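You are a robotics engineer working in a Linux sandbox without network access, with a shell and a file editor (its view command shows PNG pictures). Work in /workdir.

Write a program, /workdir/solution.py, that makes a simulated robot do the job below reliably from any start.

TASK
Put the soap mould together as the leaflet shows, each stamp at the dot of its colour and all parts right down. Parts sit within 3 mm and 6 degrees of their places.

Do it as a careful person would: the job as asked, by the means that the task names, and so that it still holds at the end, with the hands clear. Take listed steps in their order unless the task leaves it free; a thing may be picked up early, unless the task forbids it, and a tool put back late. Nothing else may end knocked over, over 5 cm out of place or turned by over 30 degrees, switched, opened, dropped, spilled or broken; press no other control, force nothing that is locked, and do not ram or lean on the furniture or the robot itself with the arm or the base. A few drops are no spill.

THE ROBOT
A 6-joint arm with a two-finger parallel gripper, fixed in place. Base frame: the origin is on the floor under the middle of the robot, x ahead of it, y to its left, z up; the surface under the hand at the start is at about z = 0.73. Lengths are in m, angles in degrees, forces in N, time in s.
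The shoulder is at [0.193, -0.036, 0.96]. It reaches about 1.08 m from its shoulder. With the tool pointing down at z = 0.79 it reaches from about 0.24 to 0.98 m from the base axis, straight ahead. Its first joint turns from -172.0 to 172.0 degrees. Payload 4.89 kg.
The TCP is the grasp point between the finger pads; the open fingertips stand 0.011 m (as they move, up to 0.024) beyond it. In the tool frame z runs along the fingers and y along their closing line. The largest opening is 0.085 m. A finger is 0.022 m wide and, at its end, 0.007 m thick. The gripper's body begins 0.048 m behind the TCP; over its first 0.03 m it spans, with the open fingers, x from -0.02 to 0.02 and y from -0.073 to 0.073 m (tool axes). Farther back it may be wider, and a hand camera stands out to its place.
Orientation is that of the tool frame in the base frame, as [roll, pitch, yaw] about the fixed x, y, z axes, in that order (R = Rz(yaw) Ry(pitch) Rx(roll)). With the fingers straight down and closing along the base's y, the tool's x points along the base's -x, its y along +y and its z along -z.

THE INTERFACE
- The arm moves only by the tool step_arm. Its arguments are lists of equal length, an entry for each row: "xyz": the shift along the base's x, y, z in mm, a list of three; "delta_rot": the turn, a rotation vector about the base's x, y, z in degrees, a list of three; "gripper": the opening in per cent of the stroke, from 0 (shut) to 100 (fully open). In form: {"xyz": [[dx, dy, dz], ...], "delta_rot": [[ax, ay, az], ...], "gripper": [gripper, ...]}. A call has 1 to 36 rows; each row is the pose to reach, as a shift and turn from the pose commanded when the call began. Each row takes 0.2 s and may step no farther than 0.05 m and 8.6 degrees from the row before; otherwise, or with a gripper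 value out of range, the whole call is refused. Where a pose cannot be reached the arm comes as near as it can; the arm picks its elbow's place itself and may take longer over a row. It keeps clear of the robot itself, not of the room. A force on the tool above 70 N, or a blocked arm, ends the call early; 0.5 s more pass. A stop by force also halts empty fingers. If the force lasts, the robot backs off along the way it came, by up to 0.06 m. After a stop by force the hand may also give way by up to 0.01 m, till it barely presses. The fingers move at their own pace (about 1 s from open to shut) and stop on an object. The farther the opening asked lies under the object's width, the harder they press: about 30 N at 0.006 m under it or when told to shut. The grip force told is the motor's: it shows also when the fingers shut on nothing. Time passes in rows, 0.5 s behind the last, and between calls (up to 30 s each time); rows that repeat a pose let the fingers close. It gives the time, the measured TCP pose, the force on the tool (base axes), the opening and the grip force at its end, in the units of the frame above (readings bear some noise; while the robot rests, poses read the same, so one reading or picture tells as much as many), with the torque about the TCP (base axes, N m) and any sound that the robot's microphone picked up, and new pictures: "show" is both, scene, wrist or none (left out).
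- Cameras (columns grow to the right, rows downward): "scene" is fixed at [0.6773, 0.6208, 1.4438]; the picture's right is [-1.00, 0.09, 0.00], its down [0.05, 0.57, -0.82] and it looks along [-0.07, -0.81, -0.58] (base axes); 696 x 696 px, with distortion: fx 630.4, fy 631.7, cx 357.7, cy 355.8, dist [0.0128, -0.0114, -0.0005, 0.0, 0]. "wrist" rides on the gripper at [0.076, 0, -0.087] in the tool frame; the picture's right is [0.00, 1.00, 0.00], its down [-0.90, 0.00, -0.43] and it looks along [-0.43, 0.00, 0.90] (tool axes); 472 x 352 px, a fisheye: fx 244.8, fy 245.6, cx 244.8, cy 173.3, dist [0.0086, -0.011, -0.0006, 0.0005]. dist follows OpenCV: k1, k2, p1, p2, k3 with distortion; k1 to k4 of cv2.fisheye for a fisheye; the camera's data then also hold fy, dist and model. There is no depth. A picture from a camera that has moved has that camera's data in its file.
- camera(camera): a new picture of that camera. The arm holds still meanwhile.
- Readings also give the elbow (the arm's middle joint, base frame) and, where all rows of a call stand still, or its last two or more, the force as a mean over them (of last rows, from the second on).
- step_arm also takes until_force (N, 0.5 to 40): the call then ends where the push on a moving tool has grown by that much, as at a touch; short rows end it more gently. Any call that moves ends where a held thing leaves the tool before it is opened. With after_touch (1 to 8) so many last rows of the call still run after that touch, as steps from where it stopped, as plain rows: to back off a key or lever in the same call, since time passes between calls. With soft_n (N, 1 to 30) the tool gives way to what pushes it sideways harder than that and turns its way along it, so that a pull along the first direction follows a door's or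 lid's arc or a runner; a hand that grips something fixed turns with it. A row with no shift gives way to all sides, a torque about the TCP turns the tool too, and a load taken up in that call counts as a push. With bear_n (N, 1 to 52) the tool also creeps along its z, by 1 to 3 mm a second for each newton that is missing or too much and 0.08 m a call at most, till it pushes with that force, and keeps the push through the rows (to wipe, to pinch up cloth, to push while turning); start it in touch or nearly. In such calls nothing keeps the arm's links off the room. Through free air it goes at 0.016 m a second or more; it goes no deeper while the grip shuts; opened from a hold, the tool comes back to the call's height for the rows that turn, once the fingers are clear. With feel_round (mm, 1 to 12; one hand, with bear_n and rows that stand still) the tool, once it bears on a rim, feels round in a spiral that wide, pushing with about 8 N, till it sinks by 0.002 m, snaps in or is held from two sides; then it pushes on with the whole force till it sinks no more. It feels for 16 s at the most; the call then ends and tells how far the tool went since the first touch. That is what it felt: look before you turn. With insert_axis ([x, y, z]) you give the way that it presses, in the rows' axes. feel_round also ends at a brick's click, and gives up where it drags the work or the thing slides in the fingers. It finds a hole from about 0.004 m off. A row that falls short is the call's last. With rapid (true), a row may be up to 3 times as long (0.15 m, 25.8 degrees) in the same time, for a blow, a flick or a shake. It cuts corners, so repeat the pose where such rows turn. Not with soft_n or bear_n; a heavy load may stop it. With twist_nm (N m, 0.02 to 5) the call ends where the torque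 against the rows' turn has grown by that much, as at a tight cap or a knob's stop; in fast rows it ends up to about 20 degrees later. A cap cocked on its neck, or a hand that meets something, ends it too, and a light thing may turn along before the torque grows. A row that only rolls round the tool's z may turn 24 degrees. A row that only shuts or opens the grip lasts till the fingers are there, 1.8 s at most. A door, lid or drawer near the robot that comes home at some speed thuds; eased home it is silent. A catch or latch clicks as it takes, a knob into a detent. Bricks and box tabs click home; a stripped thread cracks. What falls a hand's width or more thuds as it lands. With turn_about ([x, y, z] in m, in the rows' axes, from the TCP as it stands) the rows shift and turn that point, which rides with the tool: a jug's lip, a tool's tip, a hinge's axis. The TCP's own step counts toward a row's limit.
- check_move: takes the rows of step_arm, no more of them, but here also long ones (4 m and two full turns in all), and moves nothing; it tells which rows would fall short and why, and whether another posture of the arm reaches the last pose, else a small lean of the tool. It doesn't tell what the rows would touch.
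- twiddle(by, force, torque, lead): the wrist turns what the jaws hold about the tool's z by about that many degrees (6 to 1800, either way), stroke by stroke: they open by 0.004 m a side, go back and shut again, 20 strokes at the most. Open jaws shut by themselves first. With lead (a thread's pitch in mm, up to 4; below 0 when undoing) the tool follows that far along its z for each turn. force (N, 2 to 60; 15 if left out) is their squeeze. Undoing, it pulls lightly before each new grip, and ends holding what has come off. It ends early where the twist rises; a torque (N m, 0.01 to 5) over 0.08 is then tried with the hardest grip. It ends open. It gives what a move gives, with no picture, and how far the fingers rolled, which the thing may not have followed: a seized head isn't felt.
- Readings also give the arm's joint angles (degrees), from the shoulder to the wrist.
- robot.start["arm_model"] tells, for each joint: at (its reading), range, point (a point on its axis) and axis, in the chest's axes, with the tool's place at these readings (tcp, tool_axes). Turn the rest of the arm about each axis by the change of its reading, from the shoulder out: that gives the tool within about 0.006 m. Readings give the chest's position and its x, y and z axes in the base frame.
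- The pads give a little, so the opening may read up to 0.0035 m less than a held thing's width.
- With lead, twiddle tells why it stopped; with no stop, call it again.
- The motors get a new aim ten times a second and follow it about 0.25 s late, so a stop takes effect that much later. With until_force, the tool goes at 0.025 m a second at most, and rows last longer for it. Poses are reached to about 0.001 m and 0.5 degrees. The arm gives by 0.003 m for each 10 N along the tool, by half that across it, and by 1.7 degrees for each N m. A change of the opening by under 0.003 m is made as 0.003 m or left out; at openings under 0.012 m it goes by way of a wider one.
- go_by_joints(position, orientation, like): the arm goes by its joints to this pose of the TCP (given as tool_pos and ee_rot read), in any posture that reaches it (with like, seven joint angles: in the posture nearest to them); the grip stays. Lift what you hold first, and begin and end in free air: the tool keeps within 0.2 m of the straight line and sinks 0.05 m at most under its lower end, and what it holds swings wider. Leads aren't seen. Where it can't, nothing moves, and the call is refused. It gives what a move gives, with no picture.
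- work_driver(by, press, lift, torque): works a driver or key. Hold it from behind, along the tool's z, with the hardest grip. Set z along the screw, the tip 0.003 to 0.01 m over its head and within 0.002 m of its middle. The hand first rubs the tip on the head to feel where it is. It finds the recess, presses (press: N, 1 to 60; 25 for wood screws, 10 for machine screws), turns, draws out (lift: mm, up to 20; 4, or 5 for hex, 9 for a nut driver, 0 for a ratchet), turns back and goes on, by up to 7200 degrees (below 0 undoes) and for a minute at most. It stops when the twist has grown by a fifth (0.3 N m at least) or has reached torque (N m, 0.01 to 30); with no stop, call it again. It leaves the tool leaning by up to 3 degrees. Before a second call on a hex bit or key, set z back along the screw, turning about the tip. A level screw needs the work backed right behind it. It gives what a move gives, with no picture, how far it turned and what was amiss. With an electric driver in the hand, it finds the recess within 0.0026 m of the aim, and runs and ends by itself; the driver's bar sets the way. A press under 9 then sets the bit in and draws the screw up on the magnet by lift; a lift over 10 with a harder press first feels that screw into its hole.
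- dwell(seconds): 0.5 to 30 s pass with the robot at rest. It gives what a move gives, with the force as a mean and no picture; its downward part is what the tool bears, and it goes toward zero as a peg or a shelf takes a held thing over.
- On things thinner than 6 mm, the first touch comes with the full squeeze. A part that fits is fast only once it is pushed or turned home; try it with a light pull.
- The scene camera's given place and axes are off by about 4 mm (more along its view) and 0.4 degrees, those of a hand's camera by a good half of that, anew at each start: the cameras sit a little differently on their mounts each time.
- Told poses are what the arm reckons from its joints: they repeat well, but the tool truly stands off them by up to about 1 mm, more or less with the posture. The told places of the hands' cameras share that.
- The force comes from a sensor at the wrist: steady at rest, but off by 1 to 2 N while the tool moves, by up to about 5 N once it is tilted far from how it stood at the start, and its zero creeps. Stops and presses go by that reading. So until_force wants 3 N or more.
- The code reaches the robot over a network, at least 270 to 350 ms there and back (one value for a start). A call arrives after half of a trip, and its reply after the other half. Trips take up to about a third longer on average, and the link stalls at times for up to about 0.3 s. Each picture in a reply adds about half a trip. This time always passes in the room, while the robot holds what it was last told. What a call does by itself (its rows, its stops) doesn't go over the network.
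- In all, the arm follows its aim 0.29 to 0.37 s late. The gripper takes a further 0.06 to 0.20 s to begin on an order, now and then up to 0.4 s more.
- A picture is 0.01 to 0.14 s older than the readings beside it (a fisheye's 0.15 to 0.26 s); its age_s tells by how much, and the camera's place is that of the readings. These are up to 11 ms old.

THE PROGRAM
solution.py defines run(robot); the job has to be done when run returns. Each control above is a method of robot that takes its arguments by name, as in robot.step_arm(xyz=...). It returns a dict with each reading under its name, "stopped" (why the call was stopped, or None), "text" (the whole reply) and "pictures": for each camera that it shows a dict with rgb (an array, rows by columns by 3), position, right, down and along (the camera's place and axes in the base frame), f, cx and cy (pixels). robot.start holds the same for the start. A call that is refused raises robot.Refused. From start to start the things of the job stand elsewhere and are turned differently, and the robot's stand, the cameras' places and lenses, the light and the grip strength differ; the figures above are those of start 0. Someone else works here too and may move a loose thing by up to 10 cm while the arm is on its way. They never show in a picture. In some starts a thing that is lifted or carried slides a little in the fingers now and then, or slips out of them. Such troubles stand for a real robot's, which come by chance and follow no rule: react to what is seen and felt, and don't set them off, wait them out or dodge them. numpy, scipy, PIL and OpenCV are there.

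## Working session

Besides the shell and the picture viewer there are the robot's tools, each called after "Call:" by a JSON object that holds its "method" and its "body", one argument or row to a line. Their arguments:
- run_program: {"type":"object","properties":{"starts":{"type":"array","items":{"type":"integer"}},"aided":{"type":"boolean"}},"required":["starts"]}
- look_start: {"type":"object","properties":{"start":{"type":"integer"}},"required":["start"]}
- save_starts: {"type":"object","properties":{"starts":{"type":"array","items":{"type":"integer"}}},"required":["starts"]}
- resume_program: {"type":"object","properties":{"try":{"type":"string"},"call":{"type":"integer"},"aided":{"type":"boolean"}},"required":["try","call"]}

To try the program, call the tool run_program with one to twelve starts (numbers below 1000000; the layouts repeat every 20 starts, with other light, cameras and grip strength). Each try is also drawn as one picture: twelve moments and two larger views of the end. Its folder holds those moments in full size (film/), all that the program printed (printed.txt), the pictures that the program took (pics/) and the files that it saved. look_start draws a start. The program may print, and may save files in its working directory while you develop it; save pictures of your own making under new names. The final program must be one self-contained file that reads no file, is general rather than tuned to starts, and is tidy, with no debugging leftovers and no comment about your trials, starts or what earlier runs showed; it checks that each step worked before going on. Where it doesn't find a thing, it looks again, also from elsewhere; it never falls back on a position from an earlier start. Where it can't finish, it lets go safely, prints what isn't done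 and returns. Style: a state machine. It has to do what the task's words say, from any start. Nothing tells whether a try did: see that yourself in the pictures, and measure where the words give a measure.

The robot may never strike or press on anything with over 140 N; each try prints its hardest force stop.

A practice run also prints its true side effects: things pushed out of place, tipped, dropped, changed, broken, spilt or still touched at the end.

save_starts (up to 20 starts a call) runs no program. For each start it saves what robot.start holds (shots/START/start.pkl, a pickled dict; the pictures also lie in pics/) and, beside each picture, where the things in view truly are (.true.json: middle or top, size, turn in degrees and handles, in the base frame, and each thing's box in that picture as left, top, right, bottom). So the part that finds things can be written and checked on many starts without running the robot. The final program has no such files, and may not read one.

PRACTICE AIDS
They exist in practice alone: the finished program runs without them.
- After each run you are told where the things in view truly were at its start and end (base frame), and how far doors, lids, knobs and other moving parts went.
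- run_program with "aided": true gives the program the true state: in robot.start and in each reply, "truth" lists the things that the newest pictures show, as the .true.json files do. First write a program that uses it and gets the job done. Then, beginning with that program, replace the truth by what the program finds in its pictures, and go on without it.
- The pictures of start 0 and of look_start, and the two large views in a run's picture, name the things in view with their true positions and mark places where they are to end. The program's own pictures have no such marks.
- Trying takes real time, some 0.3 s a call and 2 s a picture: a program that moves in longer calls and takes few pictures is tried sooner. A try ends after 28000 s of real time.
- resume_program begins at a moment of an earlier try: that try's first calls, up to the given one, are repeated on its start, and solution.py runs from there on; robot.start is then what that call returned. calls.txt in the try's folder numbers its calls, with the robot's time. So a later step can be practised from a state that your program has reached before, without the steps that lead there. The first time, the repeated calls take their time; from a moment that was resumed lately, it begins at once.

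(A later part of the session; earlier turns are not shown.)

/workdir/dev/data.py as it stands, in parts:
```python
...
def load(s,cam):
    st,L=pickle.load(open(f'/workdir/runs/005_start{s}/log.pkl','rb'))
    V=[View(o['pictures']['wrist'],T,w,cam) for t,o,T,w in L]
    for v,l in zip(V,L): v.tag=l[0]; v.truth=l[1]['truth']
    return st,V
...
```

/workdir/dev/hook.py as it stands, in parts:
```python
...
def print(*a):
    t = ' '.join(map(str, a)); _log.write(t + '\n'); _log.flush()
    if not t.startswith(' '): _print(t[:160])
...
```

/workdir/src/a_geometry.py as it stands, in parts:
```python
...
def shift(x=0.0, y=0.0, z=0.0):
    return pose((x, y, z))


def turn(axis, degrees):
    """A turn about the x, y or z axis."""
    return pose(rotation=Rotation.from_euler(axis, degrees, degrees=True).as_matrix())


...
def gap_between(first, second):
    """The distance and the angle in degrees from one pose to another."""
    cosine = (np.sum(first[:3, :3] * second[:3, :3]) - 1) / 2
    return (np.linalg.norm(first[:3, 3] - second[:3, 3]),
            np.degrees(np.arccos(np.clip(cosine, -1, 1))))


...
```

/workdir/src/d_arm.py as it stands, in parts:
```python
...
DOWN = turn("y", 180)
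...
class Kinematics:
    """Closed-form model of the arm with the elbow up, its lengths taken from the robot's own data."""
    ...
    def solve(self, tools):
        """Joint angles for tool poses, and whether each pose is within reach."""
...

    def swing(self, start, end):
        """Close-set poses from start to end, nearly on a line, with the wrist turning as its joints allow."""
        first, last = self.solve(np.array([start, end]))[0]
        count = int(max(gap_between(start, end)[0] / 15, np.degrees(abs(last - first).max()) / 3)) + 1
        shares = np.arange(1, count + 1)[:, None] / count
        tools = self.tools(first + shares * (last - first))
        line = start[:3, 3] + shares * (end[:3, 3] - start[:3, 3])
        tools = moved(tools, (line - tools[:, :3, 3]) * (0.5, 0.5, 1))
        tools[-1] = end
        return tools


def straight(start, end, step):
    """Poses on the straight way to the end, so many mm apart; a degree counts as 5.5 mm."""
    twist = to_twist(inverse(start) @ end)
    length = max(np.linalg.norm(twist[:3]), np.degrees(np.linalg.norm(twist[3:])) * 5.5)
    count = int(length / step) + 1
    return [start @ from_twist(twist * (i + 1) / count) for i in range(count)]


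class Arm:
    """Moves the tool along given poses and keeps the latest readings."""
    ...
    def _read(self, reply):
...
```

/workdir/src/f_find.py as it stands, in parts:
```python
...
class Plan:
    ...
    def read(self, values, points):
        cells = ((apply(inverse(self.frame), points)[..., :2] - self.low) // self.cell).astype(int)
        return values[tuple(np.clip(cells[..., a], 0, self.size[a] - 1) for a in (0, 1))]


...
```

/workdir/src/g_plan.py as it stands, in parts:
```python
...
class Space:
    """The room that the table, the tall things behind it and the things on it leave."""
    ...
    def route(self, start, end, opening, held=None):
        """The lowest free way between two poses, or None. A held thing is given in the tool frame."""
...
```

```bash
cd /workdir && cat src/h_job.py
```

```text
# ---------------------------------------------------------------- the job

GUARD = 6.0                 # N: a push that ends a careful move
SEATED = (1.8, 3.5)         # mm, degrees: what counts as sitting in its seat
MOST_SETBACKS = 45
BED_COLOURS = ("bed", "wood", *STAMP_COLOURS)


class Setback(Exception):
    """A step did not work out."""


class Job:
    """The state machine. Each state is a method that does one step, checks it and returns the next state."""

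    def __init__(self, robot):
        self.robot, self.arm, self.camera = robot, Arm(robot), Camera()
        self.sample = View(robot.start["pictures"]["wrist"], self.arm.tool, 85, self.camera)
        self.eye = inverse(self.arm.tool) @ self.sample.pose
        self.random = np.random.default_rng(0)
        self.bed = self.table = self.frame = None
        self.boards, self.loose, self.seats = [], [], []
        self.part = self.move = None        # the part in work and its planned transfer
        self.held = None                    # the part in the hand, in the tool frame
        self.views = []                     # the latest views of the part in work
        self.setbacks = self.in_a_row = 0

    def run(self):
        state = self.find_bed
        while state:
            try:
                state = state()
            except (Setback, self.robot.Refused) as trouble:
                print(f"{state.__name__}: {trouble}")
                self.setbacks, self.in_a_row = self.setbacks + 1, self.in_a_row + 1
                if state == self.give_up:
                    return
                state = self.recover if self.setbacks < MOST_SETBACKS and self.in_a_row < 14 else self.give_up

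    # ------------------------------------------------ what is known

    @property
    def mould(self):
        return [self.bed] + [seat.part for seat in self.seats if seat.part] if self.bed else []

    @property
    def others(self):
        """Everything on the table but the part in work."""
        return [thing for thing in self.mould + self.boards + self.loose if thing is not self.part]

    def space(self, *more):
        return Space(self.arm.model, self.table, self.others + list(more))

    def open_seats(self, part=None):
        """The empty seats of the leaflet's current step that the part fits."""
        empty = [seat for seat in self.seats if not seat.part]
        return [seat for seat in empty if seat.step == empty[0].step
                and (part is None or (seat.shape, seat.colour) == (part.shape, part.colour))]

    def planner(self):
        return Planner(self.space(), self.bed, self.open_seats(self.part), 0.7 * self.in_a_row, self.random)

    # ------------------------------------------------ looking and moving

    def look(self):
        picture = self.robot.camera(camera="wrist")["pictures"]["wrist"]
        return View(picture, self.arm.tool, self.arm.opening, self.camera)

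    def look_at(self, thing, distance=185, spins=(None, None)):
        """Views of a thing from different sides."""
        skin = apply(thing.pose, thing.shape.skin)
        points = self.random.choice(skin[skin[:, 2] >= np.median(skin[:, 2])], 24)
        space = self.space()
        space.things = [other for other in space.things if other is not thing]
        outlooks = Outlooks(space, self.sample, self.eye, points, [points.mean(0)], distance, self.random)
        views = []
        self.open_hand()
        for spin in spins:
            self.travel(outlooks.pick(self.arm.aim, spin))
            views.append(self.look())
        return views

    def look_round(self, count):
        """Views that together cover the table."""
        points = apply(self.frame, grid(box(1300, (-300, 260), 20), 45))
        if self.table:
            points = points[self.table.read(self.table.inside, points) > 0]
        aims = apply(self.frame, grid(box(1200, (-250, 150), 0), 100))
        outlooks = Outlooks(self.space(), self.sample, self.eye, points, aims, 330, self.random)
        tools = [outlooks.pick(self.arm.aim, 0) for _ in range(count)]
        tools.sort(key=lambda tool: apply(inverse(self.frame), tool[:3, 3])[0])
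        if gap_between(tools[0], self.arm.aim)[0] > gap_between(tools[-1], self.arm.aim)[0]:
            tools.reverse()
        views = []
        self.open_hand()
        for tool in tools:
            self.travel(tool)
            views.append(self.look())
        return views

    def open_hand(self):
        if self.arm.jaws < 85:
            self.rise()
            self.arm.set_jaws(85)

    def floor_of(self, tools):
        """The height of the lowest point of the hand and its load."""
        floors = lowest(tools, hand_boxes(self.arm.jaws))
        return np.minimum(floors, lowest(tools @ self.held.pose, self.held.shape.solids)) if self.held else floors

    def rise(self):
        height = self.arm.aim[2, 3] + OVERHEAD - self.floor_of(self.arm.aim[None])[0]
        if height > self.arm.aim[2, 3]:
            self.expect(self.arm.go(self.space().raised(self.arm.aim, height), step=25), "stopped while rising")

    def travel(self, goal):
        """Goes to the goal over everything, and feels its way down where it ends among things."""
        lying = [self.part] if self.part and not self.held else []
        opening = self.move.width if self.held else self.arm.jaws
        path = self.space(*lying).route(self.arm.aim, goal, opening, self.held)
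        if path is None:
            raise Setback("no free way")
        high = np.flatnonzero(self.floor_of(path) > OVERHEAD - 14)
        split = high[-1] + 1 if len(high) else 0
        self.expect(self.arm.follow(path[:split]), "stopped on the way")
        self.expect(self.arm.run(path[split:], until_force=GUARD), "touched something on the way down")

    def expect(self, arrived, trouble):
        """Raises a setback if the held part is gone or a move ended early."""
        if self.held and self.arm.opening < (self.move.width + self.arm.jaws) / 2:
            self.held = None
            raise Setback(f"the {KINDS[self.part.shape].name} slipped out of the fingers")
        if not arrived:
            raise Setback(f"{trouble} ({self.arm.reply['stopped']})")

    def follow_bed(self, views, others, slack=LEVEL):
        """Refines the place of the bed with all that sits on it; says whether the views bear it out."""
        group = [thing.at(thing.pose) for thing in self.mould]
        align(group, views, others, (8, *NEAR), slack)
        shares, counts = np.array([edge_share(thing, views, [*others, *(t for t in group if t is not thing)])
                                   for thing in group]).T
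        if DEBUG: print('   bed', round(shares @ counts / max(counts.sum(), 1), 2), counts.sum(), to_twist(inverse(self.bed.pose) @ group[0].pose) * [1, 1, 1, 57, 57, 57])
        if shares @ counts < max(0.42 * counts.sum(), 40):
            return False
        for thing, refined in zip(self.mould, group):
            thing.pose = refined.pose
        return True

    def refind_bed(self, views):
        """Looks for a bed that has been moved, with all that sits on it."""
        place = flat_places(BED, BED_COLOURS, views, Plan(self.bed.pose, 720, 600, 4))[0][1]
        place = min((place @ half for half in HALF_TURNS), key=lambda p: gap_between(p, self.bed.pose)[1])
        motion = place @ inverse(self.bed.pose)
        for thing in self.mould:
            thing.pose = motion @ thing.pose
        return self.follow_bed(views_of(self.bed, views), [])

    def measure_held(self, view):
        """Updates how the part sits in the fingers from a view."""
        tool, before = self.arm.tool, self.held.at(self.arm.tool @ self.held.pose)
        frame = tool @ shift(z=tip_reach(self.move.width) - 6)
        best = before.at(before.pose)
        align([best], [view], (), NEAR, (0.5, 0.3, 0.3, 0.5, 0.7, 0.5), frame)
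        worth = credit(best, [view], ()) + 0.06
        if DEBUG: print('   held', round(worth - .06, 2), to_twist(inverse(frame) @ best.pose @ inverse(before.pose) @ frame) * [1, 1, 1, 57, 57, 57])
        starts = [(0, 0, 0)] + [(0, z, pitch) for z in (0, 5) for pitch in (-12, 12)] * (worth < 0.55)
        for x, z, pitch in starts:
            slid = before.at(frame @ shift(x, 0, z) @ turn("y", pitch) @ inverse(frame) @ before.pose)
            align([slid], [view], (), FAR_TO_NEAR, (6, 0.3, 6, 0.7, 10, 0.7), frame)
            if credit(slid, [view], ()) > worth:
                best, worth = slid, credit(slid, [view], ())
                if DEBUG: print('   slid', round(worth, 2), to_twist(inverse(frame) @ best.pose @ inverse(before.pose) @ frame) * [1, 1, 1, 57, 57, 57])
        self.held.pose = inverse(tool) @ best.pose

    def tool_for(self, place, height=0.0):
        """The tool pose that holds the part so high over a place."""
        return moved(place, UP * height) @ inverse(self.held.pose)

    def let_go(self, play):
        self.part.pose, self.held = self.arm.tool @ self.held.pose, None
        self.arm.set_jaws(self.move.width + play)
        self.expect(self.arm.go(self.arm.aim @ shift(z=-APPROACH), step=12), "stopped while drawing back")

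    # ------------------------------------------------ states

    def find_bed(self):
        self.bed = None
        for bearing in np.roll((-45, 0, -90, 45, 90), -self.in_a_row):
            around = turn("z", bearing)
            self.travel(around @ shift(430, 0, 1080) @ turn("y", -25) @ DOWN)
            plan = Plan(around @ shift(700, 0, TABLE_Z), 900, 1200, 6)
            score, place = flat_places(BED, BED_COLOURS, [self.look()], plan)[0]
            if DEBUG: print('   bed', score, place[:3, 3], heading(place))
            if score > 0.55:
                self.bed = Thing(BED, "bed", place)
                return self.calibrate
        raise Setback("the mould bed is not in sight")

    def calibrate(self):
        bed = self.bed
        self.frame = min((bed.pose @ half for half in HALF_TURNS), key=lambda p: -p[:2, 1] @ p[:2, 3])
        views = self.look_at(bed, 230, spins=(-100, 0, 100))
        beside = apply(self.frame, np.vstack([grid(box(280, y, 0), 6) for y in ((-170, -85), (85, 120))]))
        pixels = [view.rgb[rows[seen], columns[seen]] for view in views for rows, columns, seen in [view.locate(beside)]]
        self.camera.balance(np.median(np.vstack(pixels), 0))
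        self.camera.mount = np.eye(4)
        bed.pose = flat_places(BED, BED_COLOURS, views, Plan(self.frame, 600, 420, 3))[0][1]
        align([bed], views, (), (12, 8, 6, 5, 4, 3, 3, 2, 2, 1.5, 1.5), LEVEL, calibrate=True)
        bed.pose = max((bed.pose @ half for half in HALF_TURNS), key=lambda p: read_dots(bed.at(p), views))
        align([bed], views, (), (2, 1.5, 1.5), LEVEL, calibrate=True)
        likeness, dots = read_dots(bed, views)
        if DEBUG: print('   cal', [round(credit(bed, [view], ()), 2) for view in views], likeness, dots, to_twist(self.camera.mount), self.camera.grey)
        if min(credit(bed, [view], ()) for view in views) < 0.45 or likeness < 0.8:
            raise Setback("the bed is not seen clearly")
        self.seats = leaflet(dots)
        return self.survey

    def survey(self):
        earlier, self.part = self.loose, None
        views = self.look_round(12 if self.table is None else 10)
        self.table = self.table or Table(self.frame, views)
        if not self.follow_bed(views_of(self.bed, views), []) and not self.refind_bed(views):
            raise Setback("the bed is not seen clearly")
        self.check_seats(views)
        self.boards, self.loose = find_boards(views, self.table, self.mould), []
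        racks = [Thing(shape, colour, board.pose @ place) for board in self.boards if board.shape is STAMP_BOARD
                 for shape, colour, place in RACK_PLACES]
        search = Search(views, self.table, self.random)
        for shape, colour, count in KIT:
            expected = [thing for thing in racks + earlier if (thing.shape, thing.colour) == (shape, colour)]
            while sum((thing.shape, thing.colour) == (shape, colour) for thing in self.others) < count:
                if expected:
                    thing = expected.pop(0)
                    found = confirmed(thing, views, self.others, (1, 1, 0.1, 0.5, 0.5, 1) if thing in racks else (3, 3, 3, 5, 5, 5))
                elif not (found := search.find(shape, colour, self.others)):
                    break
                self.loose += [found] if found else []
        return self.choose

    def check_seats(self, views):
        """Takes the parts off the list that the views show not to sit in their seats."""
        for seat in self.seats:
            if not seat.part:
                continue
            others, near = [thing for thing in self.mould if thing is not seat.part], views_of(seat.part, views)
            seen = confirmed(seat.part, near, others, (1, 1, 1, 1.5, 1.5, 1.5))
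            shares = [view.colour_share(seat.part, others) for view in near]
            missing = sum(n for _, n in shares) > 60 and sum(n * (share - 0.4) for share, n in shares) < 0
            if DEBUG and (not seen or np.any(np.array(seat.misfit(seen, self.bed)) > (1.2, 2))): print('   seat', seat.name, seen and np.array(seat.misfit(seen, self.bed)), np.array(shares).T)
            if missing or seen and np.any(np.array(seat.misfit(seen, self.bed)) > (2.6, 5)):
                print(f"the {seat.name} does not sit right")
                seat.part = None

    def choose(self):
        """Takes up the part of the leaflet's current step that is easiest to bring into its seat."""
        if not self.open_seats():
            return self.final_check
        wanted = [part for part in self.loose if self.open_seats(part)]
        if not wanted:
            raise Setback(f"no {self.open_seats()[0].name} is in sight")
        for stops in range(3):
            costs = []
            for self.part in wanted:
                planner = self.planner()
                move = planner.onward(self.part, planner.takes(self.part), stops)
                costs.append(move.cost if move else np.inf)
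            self.part = wanted[np.argmin(costs)]
            if np.isfinite(min(costs)):
                break
        return self.inspect

    def inspect(self):
        part = self.part
        self.views = self.look_at(part)
        align([part], self.views, self.others, (8, 6, *NEAR), (3, 3, 3, 4, 4, 4))
        if part.shape is STAMP:
            part.pose = best_twin(part, self.views, self.others).pose
        worth = credit(part, self.views, self.others)
        if DEBUG: print('   inspect', KINDS[part.shape].name, round(worth, 2), part.centre, part.pose[2, :3])
        if worth < 0.3:
            raise Setback(f"the {KINDS[part.shape].name} is not where it was")
        self.move = self.planner().plan(part)
        if not self.move:
            raise Setback(f"no way to take the {KINDS[part.shape].name}")
        return self.pick

    def pick(self):
        part, move, arm = self.part, self.move, self.arm
        self.rise()
        arm.set_jaws(move.opening)
        self.travel(part.pose @ move.grasp @ shift(z=-APPROACH))
        view = self.look()
        if confirmed(part, [view], self.others) is None:
            raise Setback(f"the {KINDS[part.shape].name} is not where it was")
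        align([part], [*self.views, view], self.others, (3, 2, 1.5), (1, 1, 1, 2, 2, 2))
        grasp = part.pose @ move.grasp
        arm.run([grasp @ shift(z=-APPROACH + 5), *straight(grasp @ shift(z=5 - APPROACH), grasp, 5)], until_force=GUARD)
        self.expect(gap_between(arm.tool, grasp)[0] < 2.5, "the fingers met something")
        arm.set_jaws(move.width - 8)
        if DEBUG: print('   grip', move.width, arm.opening, arm.squeeze, arm.force, to_twist(inverse(grasp) @ arm.tool) * [1, 1, 1, 57, 57, 57])
        if abs(arm.opening - move.width + 0.5) > 2.5:
            arm.set_jaws(move.opening)
            raise Setback(f"the fingers did not close on the {KINDS[part.shape].name}")
        missed = to_twist(inverse(arm.tool) @ grasp) * (1, 0, 1, 0, 1, 0)
        self.held = part.at(from_twist(missed) @ inverse(move.grasp))
        return self.lift

    def lift(self):
        racked = self.part.shape in (PIN, DIVIDER) and self.part.pose[2, 2] > 0.9
        way = self.part.pose[:3, 2] * 35 if racked else UP * 18
        self.expect(self.arm.go(moved(self.arm.aim, way), step=5, until_force=20), "the part does not come up")
        self.rise()
        return self.carry

    def carry(self):
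        """Checks how the part sits in the fingers and brings it over the place where it goes."""
        self.measure_held(self.look())
        move = self.move
        grasps = [Grasps(inverse(self.held.pose)[None], np.zeros(1), move.width, move.opening)]
        if self.in_a_row or self.planner()._puts(self.part, grasps, move.target[None], 6, 20)[0] is None:
            move = self.planner().plan(self.part, grasps)
            if not move:
                raise Setback("no place to put the part down")
            self.move = move
        if not move.seat:
            return self.set_down
        self.spin = inverse(self.bed.pose @ move.seat.place) @ move.target
        self.travel(self.tool_for(move.target, KINDS[self.part.shape].entry + 30))
        return self.insert

    def set_down(self):
        """Stands the part on the table, to be taken anew."""
        target = self.move.target
        self.travel(self.tool_for(target, 20))
        self.measure_held(self.look())
        self.expect(self.arm.go(self.tool_for(target, 12), step=5, until_force=GUARD), "the place is not free")
        self.arm.go(self.tool_for(target, -3), step=1.5, until_force=4)
        height = (self.arm.tool @ self.held.pose)[2, 3] - target[2, 3]
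        if DEBUG: print('   down', height, self.arm.force)
        self.expect(height < 5, "the place is not free")
        self.let_go(16)
        return self.inspect

    def insert(self):
        seat, entry, arm = self.move.seat, KINDS[self.part.shape].entry, self.arm
        for height in (entry + 7, entry + 4):
            view = self.look()
            self.measure_held(view)
            if not self.follow_bed([view], [self.held.at(arm.tool @ self.held.pose)], (5, 5, 0.001, 0.001, 0.001, 3)):
                raise Setback("the bed is not where it was")
            target = self.bed.pose @ seat.place @ self.spin
            self.expect(arm.go(self.tool_for(target, height), step=5, until_force=GUARD), "the way down is not free")
        arm.go(self.tool_for(target, -2), step=3, until_force=8)
        self.expect(True, "")
        height = (arm.tool @ self.held.pose)[2, 3] - target[2, 3]
        if DEBUG: print('   in', round(height, 2), arm.force, arm.moment, to_twist(inverse(target) @ arm.tool @ self.held.pose) * [1, 1, 1, 57, 57, 57])
        if height > 2.2:
            raise Setback(f"the {seat.name} stopped {height:.0f} mm short of its seat")
        self.let_go(6)
        return self.verify

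    def verify(self):
        part, seat = self.part, self.move.seat
        views = [self.look(), *self.look_at(part, spins=(None,))]
        self.follow_bed(views, [part], (2, 2, 0.001, 0.001, 0.001, 1))
        seen = confirmed(part, views, self.others, (1, 1, 1, 1.5, 1.5, 1.5))
        if DEBUG: print('   verify', seat.name, seen and np.array(seat.misfit(seen, self.bed)), seen and round(credit(seen, views, self.others), 2))
        if not seen or np.any(np.array(seat.misfit(seen, self.bed)) > SEATED):
            raise Setback(f"the {seat.name} does not sit right")
        part.pose = self.bed.pose @ seat.place @ self.spin
        self.loose.remove(part)
        seat.part, self.part, self.in_a_row = part, None, 0
        return self.choose

    def final_check(self):
        views = self.look_at(self.bed, 250, spins=(None,) * 4)
        if not self.follow_bed(views, []):
            raise Setback("the bed is not where it was")
        self.check_seats(views)
        if self.open_seats():
            raise Setback("the mould is not complete")
        self.rise()
        print("The mould is put together.")
        return None

    def recover(self):
        """Gets the hand clear after a setback and takes up the work again."""
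        if self.held:
            self.expect(self.arm.go(moved(self.arm.aim, UP * 10), step=5) or True, "")
            self.rise()
            return self.carry
        self.open_hand()
        self.rise()
        return self.survey if self.seats else self.find_bed

    def give_up(self):
        print("Not done:", ", ".join(seat.name for seat in self.seats if not seat.part) or "the whole mould")
        return None


def run(robot):
    Job(robot).run()
```

```bash
cd /workdir && cat dev/fake.py dev/hook.py dev/build.py dev/lib.py dev/data.py dev/mont.py; ls shots/0 shots/0/pics; head -c 1500 shots/0/pics/*scene*.true.json
```

```text
"""Kinematic stand-in for the robot (dev only): python3 dev/fake.py LAYOUT [drop=N] [move=N] [stop=state]"""
import sys,os,pickle,time
opt=dict(a.split('=') for a in sys.argv[2:]); L=int(sys.argv[1])
os.makedirs(f'/workdir/fake/{L}',exist_ok=True); os.chdir(f'/workdir/fake/{L}')
import glob
for f in sorted(glob.glob('/workdir/src/*.py'))+['/workdir/dev/hook.py']: exec(compile(open(f).read(),f,'exec'))
STOP=opt.get('stop','')
RGB=dict(bed=(140,100,75),wood=(170,125,80),board=(165,175,148),yellow=(235,200,70),green=(70,130,85),purple=(150,110,190),pink=(245,160,178),white=(215,208,192),red=(170,55,48))
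BYNAME={k.name:s for s,k in KINDS.items()}
class Fake:
    class Refused(Exception): pass
    def __init__(s):
        s.start=pickle.load(open(f'/workdir/shots/{L}/start.pkl','rb')); s.a=Arm(s); s.tool=s.a.tool.copy(); s.op=85.; s.clock=0; s.held=None; s.lifts=0; s.rng=np.random.default_rng(int(opt.get('seed',1)))
        p=s.p=s.start['pictures']['wrist']; v=View(p,s.tool,85,Camera()); s.eye=inverse(s.tool)@v.pose
        u=(np.indices((472,352)).T-v.middle)/v.focus; d=np.linalg.norm(u,axis=-1); th=d.copy()
        for _ in range(5): th=d/np.polyval(v.bend,th**2)
        s.rays=np.dstack([unit(u)*np.sin(th)[...,None],np.cos(th)]); s.v=v
        s.things=[Thing(BYNAME[n],c,P) for n,c,P,_ in pickle.load(open('/workdir/dev/layouts.pkl','rb'))[L]]; s.frame=s.things[0].pose.copy()
    def camera(s,camera):
        C=s.tool@s.eye; R=s.rays@C[:3,:3].T; o=C[:3,3]; t=(730-o[2])/np.minimum(R[...,2],-1e-3); q=apply(inverse(s.frame),o+R*t[...,None])
        im=np.where(((abs(q[...,0])<600)&(q[...,1]>-250)&(q[...,1]<260))[...,None],(125.,128,128),(215,205,188)); depth=t
        for th in s.things+[Thing(Shape(finger_boxes(s.op)[:4]),'k',s.tool)]:
            m=np.zeros(t.shape,'u1'); s.v.told=C; s.v.paint(m,th); rr,cc=np.nonzero(cv2.dilate(m,disc(4)))
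            if not len(rr): continue
            e=apply(inverse(th.pose),o); d=R[rr,cc]@th.pose[:3,:3]; d[abs(d)<1e-9]=1e-9
            for k,b in enumerate(th.shape.solids if th.shape is PIN else th.shape.boxes):
                lo,hi=(b[0]-e)/d,(b[1]-e)/d; n=np.minimum(lo,hi); a=n.max(1); z=np.maximum(lo,hi).min(1); ax=n.argmax(1); N=np.eye(3)[ax]
                if th.shape is PIN:
                    A=(d[:,:2]**2).sum(1); B=d[:,:2]@e[:2]; D=B*B-A*(e[:2]@e[:2]-b[1,0]**2); sq=np.sqrt(abs(D)); t0=(-B-sq)/A
                    a=np.maximum(t0,n[:,2]); z=np.where(D>0,np.minimum((sq-B)/A,np.maximum(lo,hi)[:,2]),-1); N=np.where((t0>n[:,2])[:,None],(.7,.7,0),(0,0,1))
                ok=(a<z)&(a>0)&(a<depth[rr,cc]); P=e+d[ok]*a[ok,None]; col=np.tile(np.float32((200,205,215) if th.shape is PIN and k==0 else RGB.get(th.colour,(25,25,25))),(ok.sum(),1))
                if th.shape is BED:
                    for x,c in zip(POCKETS,STAMP_COLOURS): col[np.hypot(P[:,0]-x,P[:,1]+55)<7]=RGB[c]
                    col[np.hypot(abs(P[:,0])-124,abs(P[:,1])-36)<3.5]*=.3; col[P[:,2]<17.1]*=.8
                if th.shape is LONG_WALL: col[np.hypot(abs(P[:,0])-124,P[:,1])<3.5]*=.3; col[(abs(P[:,2]-2.7)<.4)]*=.6
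                Nw=abs(N[ok]@th.pose[:3,:3].T); im[rr[ok],cc[ok]]=col*(Nw@(.5,.62,1)/Nw.sum(1))[:,None]; depth[rr[ok],cc[ok]]=a[ok]
        im=cv2.GaussianBlur(im,(0,0),.8)+s.rng.normal(0,1,im.shape); s.clock+=.35
        return dict(pictures=dict(wrist=dict(s.p,rgb=im.clip(0,255).astype('u1'),position=o/1000,right=C[:3,0],down=C[:3,1],along=C[:3,2])))
    def rest(s,th,rot):
        oth=[t for t in s.things if t is not th]
        for k in range(300):
            c=th.centre+s.rng.normal(0,10+k/3,3); P=shift(*c)@turn('z',s.rng.uniform(0,360))@rot@shift(*-th.shape.centre); P=moved(P,UP*(860-lowest(P[None],th.shape.solids)[0]))
            while (g:=support_gap(th.at(P),oth))>.05: P=moved(P,-UP*g)
            z=lowest(P[None],th.shape.solids)[0]; q=apply(inverse(s.frame),c)
            if z<730.5 and abs(q[0])<560 and abs(q[1])<200: break
        th.pose=P
    def step_arm(s,xyz,delta_rot,gripper,until_force=None,**k):
        T0=s.tool.copy(); stopped=None; assert 1<=len(xyz)<=36
        for d,r,g in zip(xyz,delta_rot,gripper):
            T=pose(T0[:3,3]+d,Rotation.from_rotvec(r,degrees=True).as_matrix()@T0[:3,:3]); ds,an=gap_between(T,s.tool)
            assert ds<=50 and an<=8.6,(ds,an)
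            if not s.a.model.reaches(T): print('FAKE unreachable',T[:3,3])
            s.clock+=max(.2,ds/25 if until_force else 0)
            oth=[t for t in s.things if not(s.held and t is s.held[0])]
            for t in straight(s.tool,T,.5 if until_force else 10):
                if s.held and s.held[0].shape is not PIN:
                    gp=[support_gap(s.held[0].at(x@s.held[1]),oth) for x in (t,s.tool)]
                    if gp[0]<min(gp[1]-.01,-1.2): stopped='force'; break
                if not s.held and Space(None,None,oth).gaps(t[None],hand_boxes(s.op))[0]<-1 and t[2,3]<s.tool[2,3]: stopped='force'; print('FAKE hand touch'); break
                s.tool=t
                if s.held: s.held[0].pose=t@s.held[1]
            w=g*.85
            if s.held and w>s.op: s.held=None
            if not s.held and w<s.op:
                for th in oth:
                    P=apply(inverse(s.tool)@th.pose,np.vstack([th.shape.surface(th.shape.solids,0,2)])); P=P[(abs(P[:,0])<11)&(P[:,2]<tip_reach(w+8))&(P[:,2]>-20)&(abs(P[:,1])<s.op/2)]
                    if len(P) and np.ptp(P[:,1])>w: s.op=16.8 if th.shape is PIN else np.ptp(P[:,1]); s.held=(th,inverse(s.tool)@th.pose); s.lifts+=1; s.t0=s.clock
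            if not s.held: s.op=w
            if s.held and str(s.lifts) in opt.get('drop','').split(',') and s.clock>s.t0+5:
                th=s.held[0]; s.held=None; s.op=w; stopped='dropped'; R=[ON_Y] if th.shape is PIN else [ON_X] if th.shape is DIVIDER else [STAND,FLIPPED,ON_Y if th.shape is LONG_WALL else ON_X][:2 if th.shape is STAMP else 3]
                s.rest(th,R[s.rng.integers(len(R))]); print('FAKE drop',th.centre,th.pose[2,:3])
            if stopped: break
        s.clock+=.8
        return dict(stopped=stopped,clock=s.clock,tool_pos=s.tool[:3,3]/1000,ee_rot=Rotation.from_matrix(s.tool[:3,:3]).as_euler('xyz',degrees=True),ft_force=[0,0,0],moment=[0,0,0],opening=s.op/1000,gripper_force=0)
run(Fake())


import pickle, time, traceback
DEBUG = True
np.set_printoptions(suppress=True, precision=2, linewidth=170)
_print = print
_log = open('log.txt', 'w')
def print(*a):
    t = ' '.join(map(str, a)); _log.write(t + '\n'); _log.flush()
    if not t.startswith(' '): _print(t[:160])
class Spy:
    def __init__(s, robot):
        s.r = robot; s.start = robot.start; s.Refused = robot.Refused; s.f = open('log.pkl', 'wb'); s.n = 0; s.pics = 0; s.clock = 0
        pickle.dump(robot.start, s.f)
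    def __getattr__(s, name):
        def call(**k):
            o = getattr(s.r, name)(**k); s.n += 1; c = dict(o); s.clock = o.get('clock', s.clock); j = s.job
            if o.get('pictures'):
                s.pics += 1
                c['pictures'] = {n: dict(p, rgb=cv2.imencode('.png', p['rgb'])[1]) for n, p in o['pictures'].items()}
            snap = dict(things=[(KINDS[t.shape].name, t.colour, t.pose.copy(), t is j.part) for t in j.mould + j.boards + j.loose], held=j.held and j.held.pose.copy(),
                        mount=j.camera.mount, grey=j.camera.grey, state=s.state, tool=j.arm.tool, opening=j.arm.opening)
            pickle.dump((name, k, c, snap), s.f); s.f.flush()
            return o
        return call
def run(robot):
    spy = Spy(robot); job = spy.job = Job(spy)
    def wrap(name):
        f = getattr(job, name)
        def g():
            spy.state = name
            if name == STOP: raise SystemExit
            print(' >', name, 'call', spy.n, 'pic', spy.pics, 't', round(spy.clock), 'cpu', round(time.process_time()), (job.part.colour + ' ' + KINDS[job.part.shape].name) if job.part else '')
            return f()
        g.__name__ = name; setattr(job, name, g)
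    for name in STATES.split(): wrap(name)
    try: job.run()
    except SystemExit: pass
    except Exception: print(traceback.format_exc()[-150:]); _log.write(traceback.format_exc())
    print('end calls', spy.n, 'pics', spy.pics, 't', round(spy.clock), 'cpu', round(time.process_time()), 'loose', len(job.loose))
    pickle.dump(('end', {}, {}, dict(things=[(KINDS[t.shape].name, t.colour, t.pose.copy(), False) for t in job.mould + job.boards + job.loose])), spy.f); spy.f.close()
STATES = 'find_bed calibrate survey choose inspect pick lift carry set_down insert verify final_check recover give_up'
import glob,sys,re
s=''.join(open(f).read() for f in sorted(glob.glob('/workdir/src/*.py')))
if 'final' in sys.argv:
    s=''.join(l for l in s.splitlines(True) if not re.match(r'\s*if DEBUG\b',l)).replace('\n\nDEBUG = False\n','')
else:
    s+=open('/workdir/dev/hook.py').read()+'STOP = %r\n'%(sys.argv[1] if len(sys.argv)>1 else '')
compile(s,'solution.py','exec'); open('/workdir/solution.py','w').write(s); print(len(s.splitlines()),'lines')
import sys,glob,pickle,time,os
sys.path.insert(0,'/workdir/dev')
for _f in sorted(glob.glob('/workdir/src/*.py')): exec(compile(open(_f).read(),_f,'exec'))
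from mont import mont
np.set_printoptions(suppress=True,precision=2,linewidth=170)
exec(open('/workdir/dev/lib.py').read())
SH={'bed':(BED,'bed'),'stamp':(STAMP,None),'long':(LONG_WALL,'wood'),'short':(SHORT_WALL,'wood'),'yoke':(YOKE,'yellow'),'divider':(DIVIDER,'white'),'pin':(PIN,'red')}
HT={'bed':22,'stamp':14,'long':45,'short':40,'yoke':32,'divider':56,'pin':71}
def kind_of(n): return [k for k in ('bed','stamp','long','short','yoke','divider','pin') if k in n and 'board' not in n][0]
def truth_things(truth):
    out=[]
    for t in truth:
        if 'board' in t['name']: continue
        k=kind_of(t['name']); sh,c=SH[k]
        th=Thing(sh,c or t['name'].split()[0],shift(*(np.array(t['centre'])*1000))@turn('z',t['yaw'])@shift(0,0,-HT[k]/2)); th.tilt=t['tilt']; th.kind=k; th.true=np.array(t['centre'])*1000
        out.append(th)
    return out
def draw(things,v,sc=2,im=None,col=(0,255,255)):
    if im is None: im=cv2.resize(v.rgb,None,fx=sc,fy=sc,interpolation=cv2.INTER_CUBIC)
    for t in things:
        e=t.shape.edges(apply(inverse(t.pose),v.pose[:3,3])); P=apply(t.pose,e[0]); P=P[v.shows(apply(t.pose,e[0]+.3*e[2]),[o for o in things if o is not t])]
        for p in v.pixels(apply(inverse(v.pose),P)):
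            q=np.round((p+.5)*sc-.5).astype(int); im[q[1],q[0]]=col
    return im
def load(s,cam):
    st,L=pickle.load(open(f'/workdir/runs/005_start{s}/log.pkl','rb'))
    V=[View(o['pictures']['wrist'],T,w,cam) for t,o,T,w in L]
    for v,l in zip(V,L): v.tag=l[0]; v.truth=l[1]['truth']
    return st,V
S5=(3,6,9,12,13,15,17,18)

def setup(s):
    cam=Camera(); cam.mount=pickle.load(open('/workdir/dev/mounts.pkl','rb'))[s]
    cam.balance(np.median(pickle.load(open('/workdir/dev/colours.pkl','rb'))[s]['table'],0)); return (cam,)+load(s,cam)
COL=dict(bed=(140,60,30),wood=(255,150,0),board=(120,200,120),table=(60,60,255),yellow=(255,255,0),green=(0,110,0),purple=(150,0,220),pink=(255,120,200),white=(255,255,255),red=(255,0,0))
def labels(v):
    rgb=cv2.GaussianBlur(v.rgb,(0,0),.8)
    return sum(v.camera.chance(c,rgb)[...,None]*np.array(k) for c,k in COL.items()).clip(0,255).astype('u1')
def dims(items,reach=3,minn=15):
    """items: [(thing, views, others)] sharing a shape; prints corrected ticks."""
    sh=items[0][0].shape; ticks=[(a,t) for a in range(3) for t in np.unique(np.r_[sh.boxes[:,:,a].ravel()])]; A=[];r=[];W=[]
    for n,(th,vs,oth) in enumerate(items):
        for v in vs:
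            P,pull,off,w=v.match(th,reach,oth); L=apply(inverse(th.pose),P); pl=pull@th.pose[:3,:3]
            J=np.zeros((len(P),6*len(items))); J[:,6*n:6*n+6]=leverage(th.pose,P,pull)*getattr(th,'free',np.array([1,1,0,0,0,1]))
            A.append(np.c_[np.array([pl[:,a]*(abs(L[:,a]-t)<1e-4) for a,t in ticks]).T.reshape(len(P),len(ticks)),J]); r.append(off); W.append(w)
    A=np.vstack(A); r=np.concatenate(r); W=np.concatenate(W); x=np.zeros(A.shape[1])
    for it in range(12):
        w=W/(1+((r-A@x)/(1.5 if it<4 else .5))**2); x=np.linalg.solve((A.T*w)@A+np.diag([1]*len(ticks)+[.01]*6*len(items)),(A.T*w)@r)
    print('  '.join('%s%g>%.1f(%d)'%('xyz'[a],t,t+d,n) for (a,t),d,n in zip(ticks,x,w@(abs(A)>.05)) if n>minn),'rms %.2f'%np.sqrt(w@(r-A@x)**2/w.sum()))
def all_truth(V):
    allt={}
    for v in V:
        for t in truth_things(v.truth): allt[(t.kind,t.colour,tuple(t.true.round(-1)))]=t
    return list(allt.values())
import pickle,sys,cv2,numpy as np
def mont(ims,cols,scale=1.0,out='dev/a.png',labels=None):
    ims=[cv2.resize(np.ascontiguousarray(i),None,fx=scale,fy=scale,interpolation=cv2.INTER_CUBIC if scale>1 else cv2.INTER_AREA) for i in ims]
    h=max(i.shape[0] for i in ims); w=max(i.shape[1] for i in ims)
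    rows=(len(ims)+cols-1)//cols
    M=np.zeros((rows*h,cols*w,3),np.uint8)
    for k,i in enumerate(ims):
        if labels: cv2.putText(i,str(labels[k]),(4,16),0,.55,(255,255,0),1)
        M[k//cols*h:k//cols*h+i.shape[0],k%cols*w:k%cols*w+i.shape[1]]=i
    cv2.imwrite(out,M[...,::-1])
shots/0:
pics
start.pkl

shots/0/pics:
000_scene.json
000_scene.png
000_scene.true.json
000_wrist.json
000_wrist.png
000_wrist.true.json
{"time_s": 0.0, "things": [{"name": "soap mould bed", "centre": [0.536, -0.333, 0.741], "size": [0.3, 0.13, 0.022], "yaw": -133.0, "tilt": 0, "foot_top_z": [0.73, 0.752], "box": [306, 312, 455, 419]}, {"name": "purple soap stamp", "centre": [0.205, -0.549, 0.749], "size": [0.042, 0.054, 0.014], "yaw": -25.0, "tilt": 0, "foot_top_z": [0.742, 0.756], "box": [510, 283, 533, 300]}, {"name": "green soap stamp", "centre": [0.285, -0.34, 0.747], "size": [0.042, 0.054, 0.014], "yaw": -65.0, "tilt": 27, "foot_top_z": [0.726, 0.768], "box": [494, 333, 532, 365]}, {"name": "yellow soap stamp", "centre": [0.296, -0.458, 0.749], "size": [0.042, 0.054, 0.014], "yaw": -45.0, "tilt": 0, "foot_top_z": [0.742, 0.756], "box": [476, 305, 508, 326]}, {"name": "pink soap stamp", "centre": [0.147, -0.457, 0.749], "size": [0.042, 0.054, 0.014], "yaw": -150.0, "tilt": 0, "foot_top_z": [0.742, 0.756], "box": [545, 303, 580, 323]}, {"name": "long mould wall", "centre": [0.86, -0.007, 0.761], "size": [0.276, 0.016, 0.045], "yaw": 102.0, "tilt": 5, "foot_top_z": [0.73, 0.792], "box": [170, 418, 205, 591]}, {"name": "short mould wall", "centre": [0.676, -0.116, 0.762], "size": [0.012, 0.065, 0.04], "yaw": -25.0, "tilt": 0, "foot_top_z": [0.742, 0.782], "box": [301, 412, 326, 457]}, {"name": "brass yoke", "centre": [0.506, -0.147, 0.746], "size": [0.012, 0.094, 0.032], "yaw": 177.0,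 "tilt": 0, "foot_top_z": [0.73, 0.762], "box": [409, 398, 424, 450]}, {"name": "long mould wall", "centre": [0.746, -0.066, 0
```

View /workdir/start0/pics/000_scene.png

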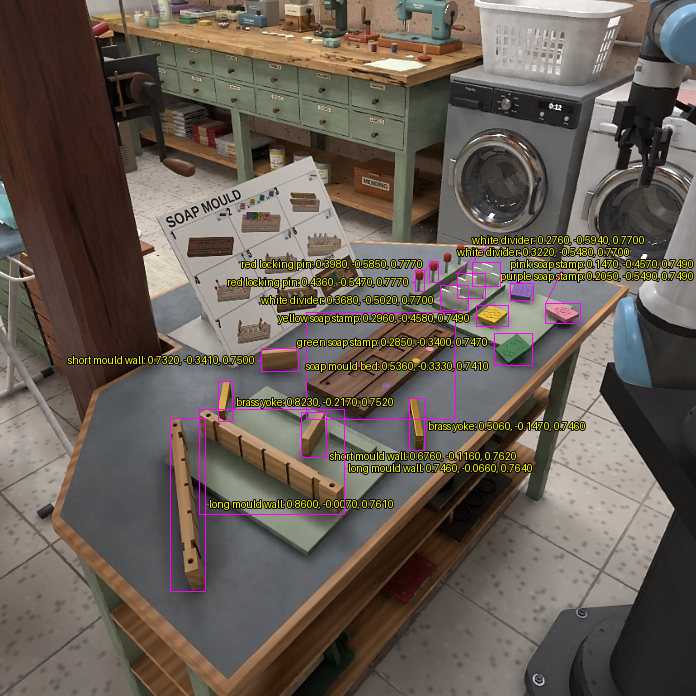

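```bash
cd /workdir && sed -i 's/shift(430, 0, 1080) @ turn("y", -25)/shift(520, 0, 1080) @ turn("y", -22)/' src/h_job.py && python3 - <<'E'
exec(open('dev/lib.py').read())
for s in range(20):
    st=pickle.load(open(f'shots/{s}/start.pkl','rb')); a=Arm.__new__(Arm); m=Kinematics(st); a._read(st)
    sp=Space(m,None,[])
    print(s,a.tool[:3,3],m.base,[sp.route(a.tool,turn('z',b)@shift(520,0,1080)@turn('y',-22)@DOWN,85) is not None for b in (-45,0,-90,45,90)])
E
python3 dev/build.py choose
```

```text
0 [  75.5 -453.2 1047.8] [ 59.9  -0.2 960.1] [True, False, True, False, False]
1 [ 554.  -184.1 1015. ] [ 60.    0.1 960. ] [True, True, True, True, False]
2 [ 603.4 -117.3  981.9] [ 60.1   0.  960.1] [True, True, True, True, True]
3 [ 488.6  -65.3 1055.7] [ 60.   -0.1 960. ] [True, True, True, True, False]
4 [ 572.7 -260.1 1054.9] [ 60.1   0.  960.1] [True, True, True, True, False]
5 [ 380.4 -334.5 1018.4] [ 59.9   0.  960. ] [True, True, True, False, False]
6 [ 488.1 -116.8  988.2] [ 59.9  -0.2 960.2] [True, True, True, True, False]
7 [ 450.8 -436.2  982.1] [ 60.1   0.  960. ] [True, True, True, True, False]
8 [ 395.3 -471.1 1077.2] [ 60.1   0.2 960.1] [True, True, True, True, False]
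9 [558.2  51.3 990.9] [ 60.   -0.1 960.2] [True, True, True, True, True]
10 [ 403.4 -471.3 1043.5] [ 60.1   0.  959.9] [True, True, True, True, False]
11 [ 609.9    0.1 1080.7] [ 59.9  -0.1 960. ] [True, True, True, True, True]
12 [ 351.3 -294.9  988.9] [ 60.   -0.1 960.1] [True, True, True, False, False]
13 [ 209.9 -436.8 1033.3] [ 60.   -0.1 960.1] [True, True, True, False, False]
14 [ 500.4   -1.  1009.4] [ 60.    0.  960.1] [True, True, True, True, True]
15 [ 269.8 -359.6  982.5] [ 60.   -0.1 960. ] [True, True, True, False, False]
16 [ 425.2 -435.8 1040.5] [ 60.    0.1 959.9] [True, True, True, True, False]
17 [ 374.9 -265.9  979.5] [ 59.8   0.1 959.9] [True, True, True, False, False]
18 [ 170.4 -446.8 1023.5] [ 60.    0.  959.9] [True, True, True, False, False]
19 [ 529.8   14.1 1082.1] [ 60.1   0.1 959.9] [True, True, True, True, True]
1763 lines
```

```bash
cd /workdir && python3 - <<'E'
import re
p='src/d_arm.py'; s=open(p).read()
old=s[s.index('    def swing('):s.index('def straight(')]
new='''    def swing(self, start, end):
        """Close-set poses from start to end, as the joints would move but at an evenly changing height."""
        first, last = self.solve(np.array([start, end]))[0]
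        count = int(max(gap_between(start, end)[0] / 15, np.degrees(abs(last - first).max()) / 3)) + 1
        shares = np.arange(1, count + 1) / count
        tools = self.tools(first + shares[:, None] * (last - first))
        tools[:, 2, 3] = start[2, 3] + shares * (end[2, 3] - start[2, 3])
        tools[-1] = end
        return tools


'''
s=s.replace(old,new); open(p,'w').write(s)
exec(open('dev/lib.py').read())
for s in range(20):
    st=pickle.load(open(f'shots/{s}/start.pkl','rb')); a=Arm.__new__(Arm); m=Kinematics(st); a._read(st)
    sp=Space(m,None,[])
    print(s,[sp.route(a.tool,turn('z',b)@shift(520,0,1080)@turn('y',-22)@DOWN,85) is not None for b in (-45,0,-90,45,90)], end=' ')
    print(np.array(gap_between(m.tools(m.solve(a.tool[None])[0])[0],a.tool)))
E
python3 dev/build.py choose
```

```text
0 [True, True, True, True, True] [0. 0.]
1 [True, True, True, True, True] [0. 0.]
2 [True, True, True, True, True] [0. 0.]
3 [True, True, True, True, True] [0. 0.]
4 [True, True, True, True, True] [0. 0.]
5 [True, True, True, True, True] [0. 0.]
6 [True, True, True, True, True] [0. 0.]
7 [True, True, True, True, True] [0. 0.]
8 [True, True, True, True, True] [0. 0.]
9 [True, True, True, True, True] [0. 0.]
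10 [True, True, True, True, True] [0. 0.]
11 [True, True, True, True, True] [0. 0.]
12 [True, True, True, True, True] [0. 0.]
13 [True, True, True, True, True] [0. 0.]
14 [True, True, True, True, True] [0. 0.]
15 [True, True, True, True, True] [0. 0.]
16 [True, True, True, True, True] [0. 0.]
17 [True, True, True, True, True] [0. 0.]
18 [True, True, True, True, True] [0. 0.]
19 [True, True, True, True, True] [0. 0.]
1762 lines
```

Call:
{"method": "run_program", "body": {
  "starts": [0,1]
}}

```text
start 0: the program ran to its end; ended at 106 s after 58 calls; force stops 0; side effects: none; picture: runs/008_start0/film.png
truly, at the start (base frame, m): soap mould bed middle [0.536, -0.333, 0.741], turned -133.0 degrees; purple soap stamp middle [0.205, -0.549, 0.749], turned -25.0 degrees; green soap stamp middle [0.285, -0.34, 0.747], turned -65.0 degrees; yellow soap stamp middle [0.296, -0.458, 0.749], turned -45.0 degrees; pink soap stamp middle [0.147, -0.457, 0.749], turned -150.0 degrees; long mould wall middle [0.86, -0.007, 0.761], turned 102.0 degrees; short mould wall middle [0.676, -0.116, 0.762], turned -25.0 degrees; brass yoke middle [0.506, -0.147, 0.746], turned 177.0 degrees; long mould wall middle [0.746, -0.066, 0.764], turned -41.0 degrees; short mould wall middle [0.732, -0.341, 0.75], turned -85.0 degrees; brass yoke middle [0.823, -0.217, 0.752], turned 0.0 degrees; white divider middle [0.368, -0.502, 0.77], turned -135.0 degrees; white divider middle [0.322, -0.548, 0.77], turned -135.0 degrees; white divider middle [0.276, -0.594, 0.77], turned -135.0 degrees; red locking pin middle [0.436, -0.547, 0.777], turned -135.0 degrees; red locking pin middle [0.398, -0.585, 0.777], turned -135.0 degrees
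truly, at the end (base frame, m): soap mould bed middle [0.536, -0.333, 0.741], turned -133.0 degrees; pink soap stamp middle [0.147, -0.457, 0.749], turned -150.0 degrees; long mould wall middle [0.86, -0.007, 0.761], turned 102.0 degrees; short mould wall middle [0.676, -0.116, 0.762], turned -25.0 degrees; brass yoke middle [0.506, -0.147, 0.746], turned 177.0 degrees; long mould wall middle [0.746, -0.066, 0.764], turned -41.0 degrees; short mould wall middle [0.732, -0.341, 0.75], turned -85.0 degrees; brass yoke middle [0.823, -0.217, 0.752], turned 0.0 degrees; white divider middle [0.368, -0.502, 0.77], turned -135.0 degrees; white divider middle [0.322, -0.548, 0.77], turned -135.0 degrees; white divider middle [0.276, -0.594, 0.77], turned -135.0 degrees; red locking pin middle [0.436, -0.547, 0.777], turned -135.0 degrees; red locking pin middle [0.398, -0.585, 0.777], turned -135.0 degrees; red locking pin middle [0.359, -0.624, 0.777], turned -135.0 degrees; red locking pin middle [0.321, -0.662, 0.777], turned -135.0 degrees; wall board middle [0.723, -0.092, 0.742], turned -131.0 degrees
survey: stopped on the way (None)
survey: stopped on the way (None)
end calls 58 pics 28 t 105 cpu 15 loose 17

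start 1: the program ran to its end; ended at 71 s after 32 calls; force stops 0; side effects: none; picture: runs/008_start1/film.png
truly, at the start (base frame, m): soap mould bed middle [0.7, -0.36, 0.741], turned -135.0 degrees; purple soap stamp middle [0.408, -0.558, 0.749], turned -53.0 degrees; green soap stamp middle [0.437, -0.447, 0.749], turned -53.0 degrees; yellow soap stamp middle [0.523, -0.471, 0.749], turned -24.0 degrees; pink soap stamp middle [0.372, -0.409, 0.737], turned 43.0 degrees; long mould wall middle [1.046, -0.07, 0.752], turned 117.0 degrees; short mould wall middle [0.807, -0.158, 0.762], turned 143.0 degrees; brass yoke middle [0.867, -0.227, 0.752], turned 91.0 degrees; long mould wall middle [0.915, -0.09, 0.764], turned -50.0 degrees; short mould wall middle [0.967, -0.3, 0.75], turned 106.0 degrees; brass yoke middle [0.693, -0.177, 0.746], turned 81.0 degrees; white divider middle [0.545, -0.556, 0.77], turned -143.0 degrees; white divider middle [0.494, -0.596, 0.77], turned -143.0 degrees; white divider middle [0.442, -0.635, 0.77], turned -143.0 degrees; red locking pin middle [0.607, -0.61, 0.777], turned -143.0 degrees; red locking pin middle [0.564, -0.643, 0.777], turned -143.0 degrees
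truly, at the end (base frame, m): soap mould bed middle [0.7, -0.36, 0.741], turned -135.0 degrees; purple soap stamp middle [0.408, -0.558, 0.749], turned -53.0 degrees; green soap stamp middle [0.437, -0.447, 0.749], turned -53.0 degrees; yellow soap stamp middle [0.523, -0.471, 0.749], turned -24.0 degrees; pink soap stamp middle [0.372, -0.409, 0.737], turned 43.0 degrees; long mould wall middle [1.046, -0.07, 0.752], turned 117.0 degrees; short mould wall middle [0.807, -0.158, 0.762], turned 143.0 degrees; brass yoke middle [0.867, -0.227, 0.752], turned 91.0 degrees; long mould wall middle [0.915, -0.09, 0.764], turned -50.0 degrees; short mould wall middle [0.967, -0.3, 0.75], turned 106.0 degrees; brass yoke middle [0.693, -0.177, 0.746], turned 81.0 degrees; white divider middle [0.545, -0.556, 0.77], turned -143.0 degrees; white divider middle [0.494, -0.596, 0.77], turned -143.0 degrees; white divider middle [0.442, -0.635, 0.77], turned -143.0 degrees; red locking pin middle [0.607, -0.61, 0.777], turned -143.0 degrees; red locking pin middle [0.564, -0.643, 0.777], turned -143.0 degrees
end calls 32 pics 16 t 70 cpu 16 loose 17
```

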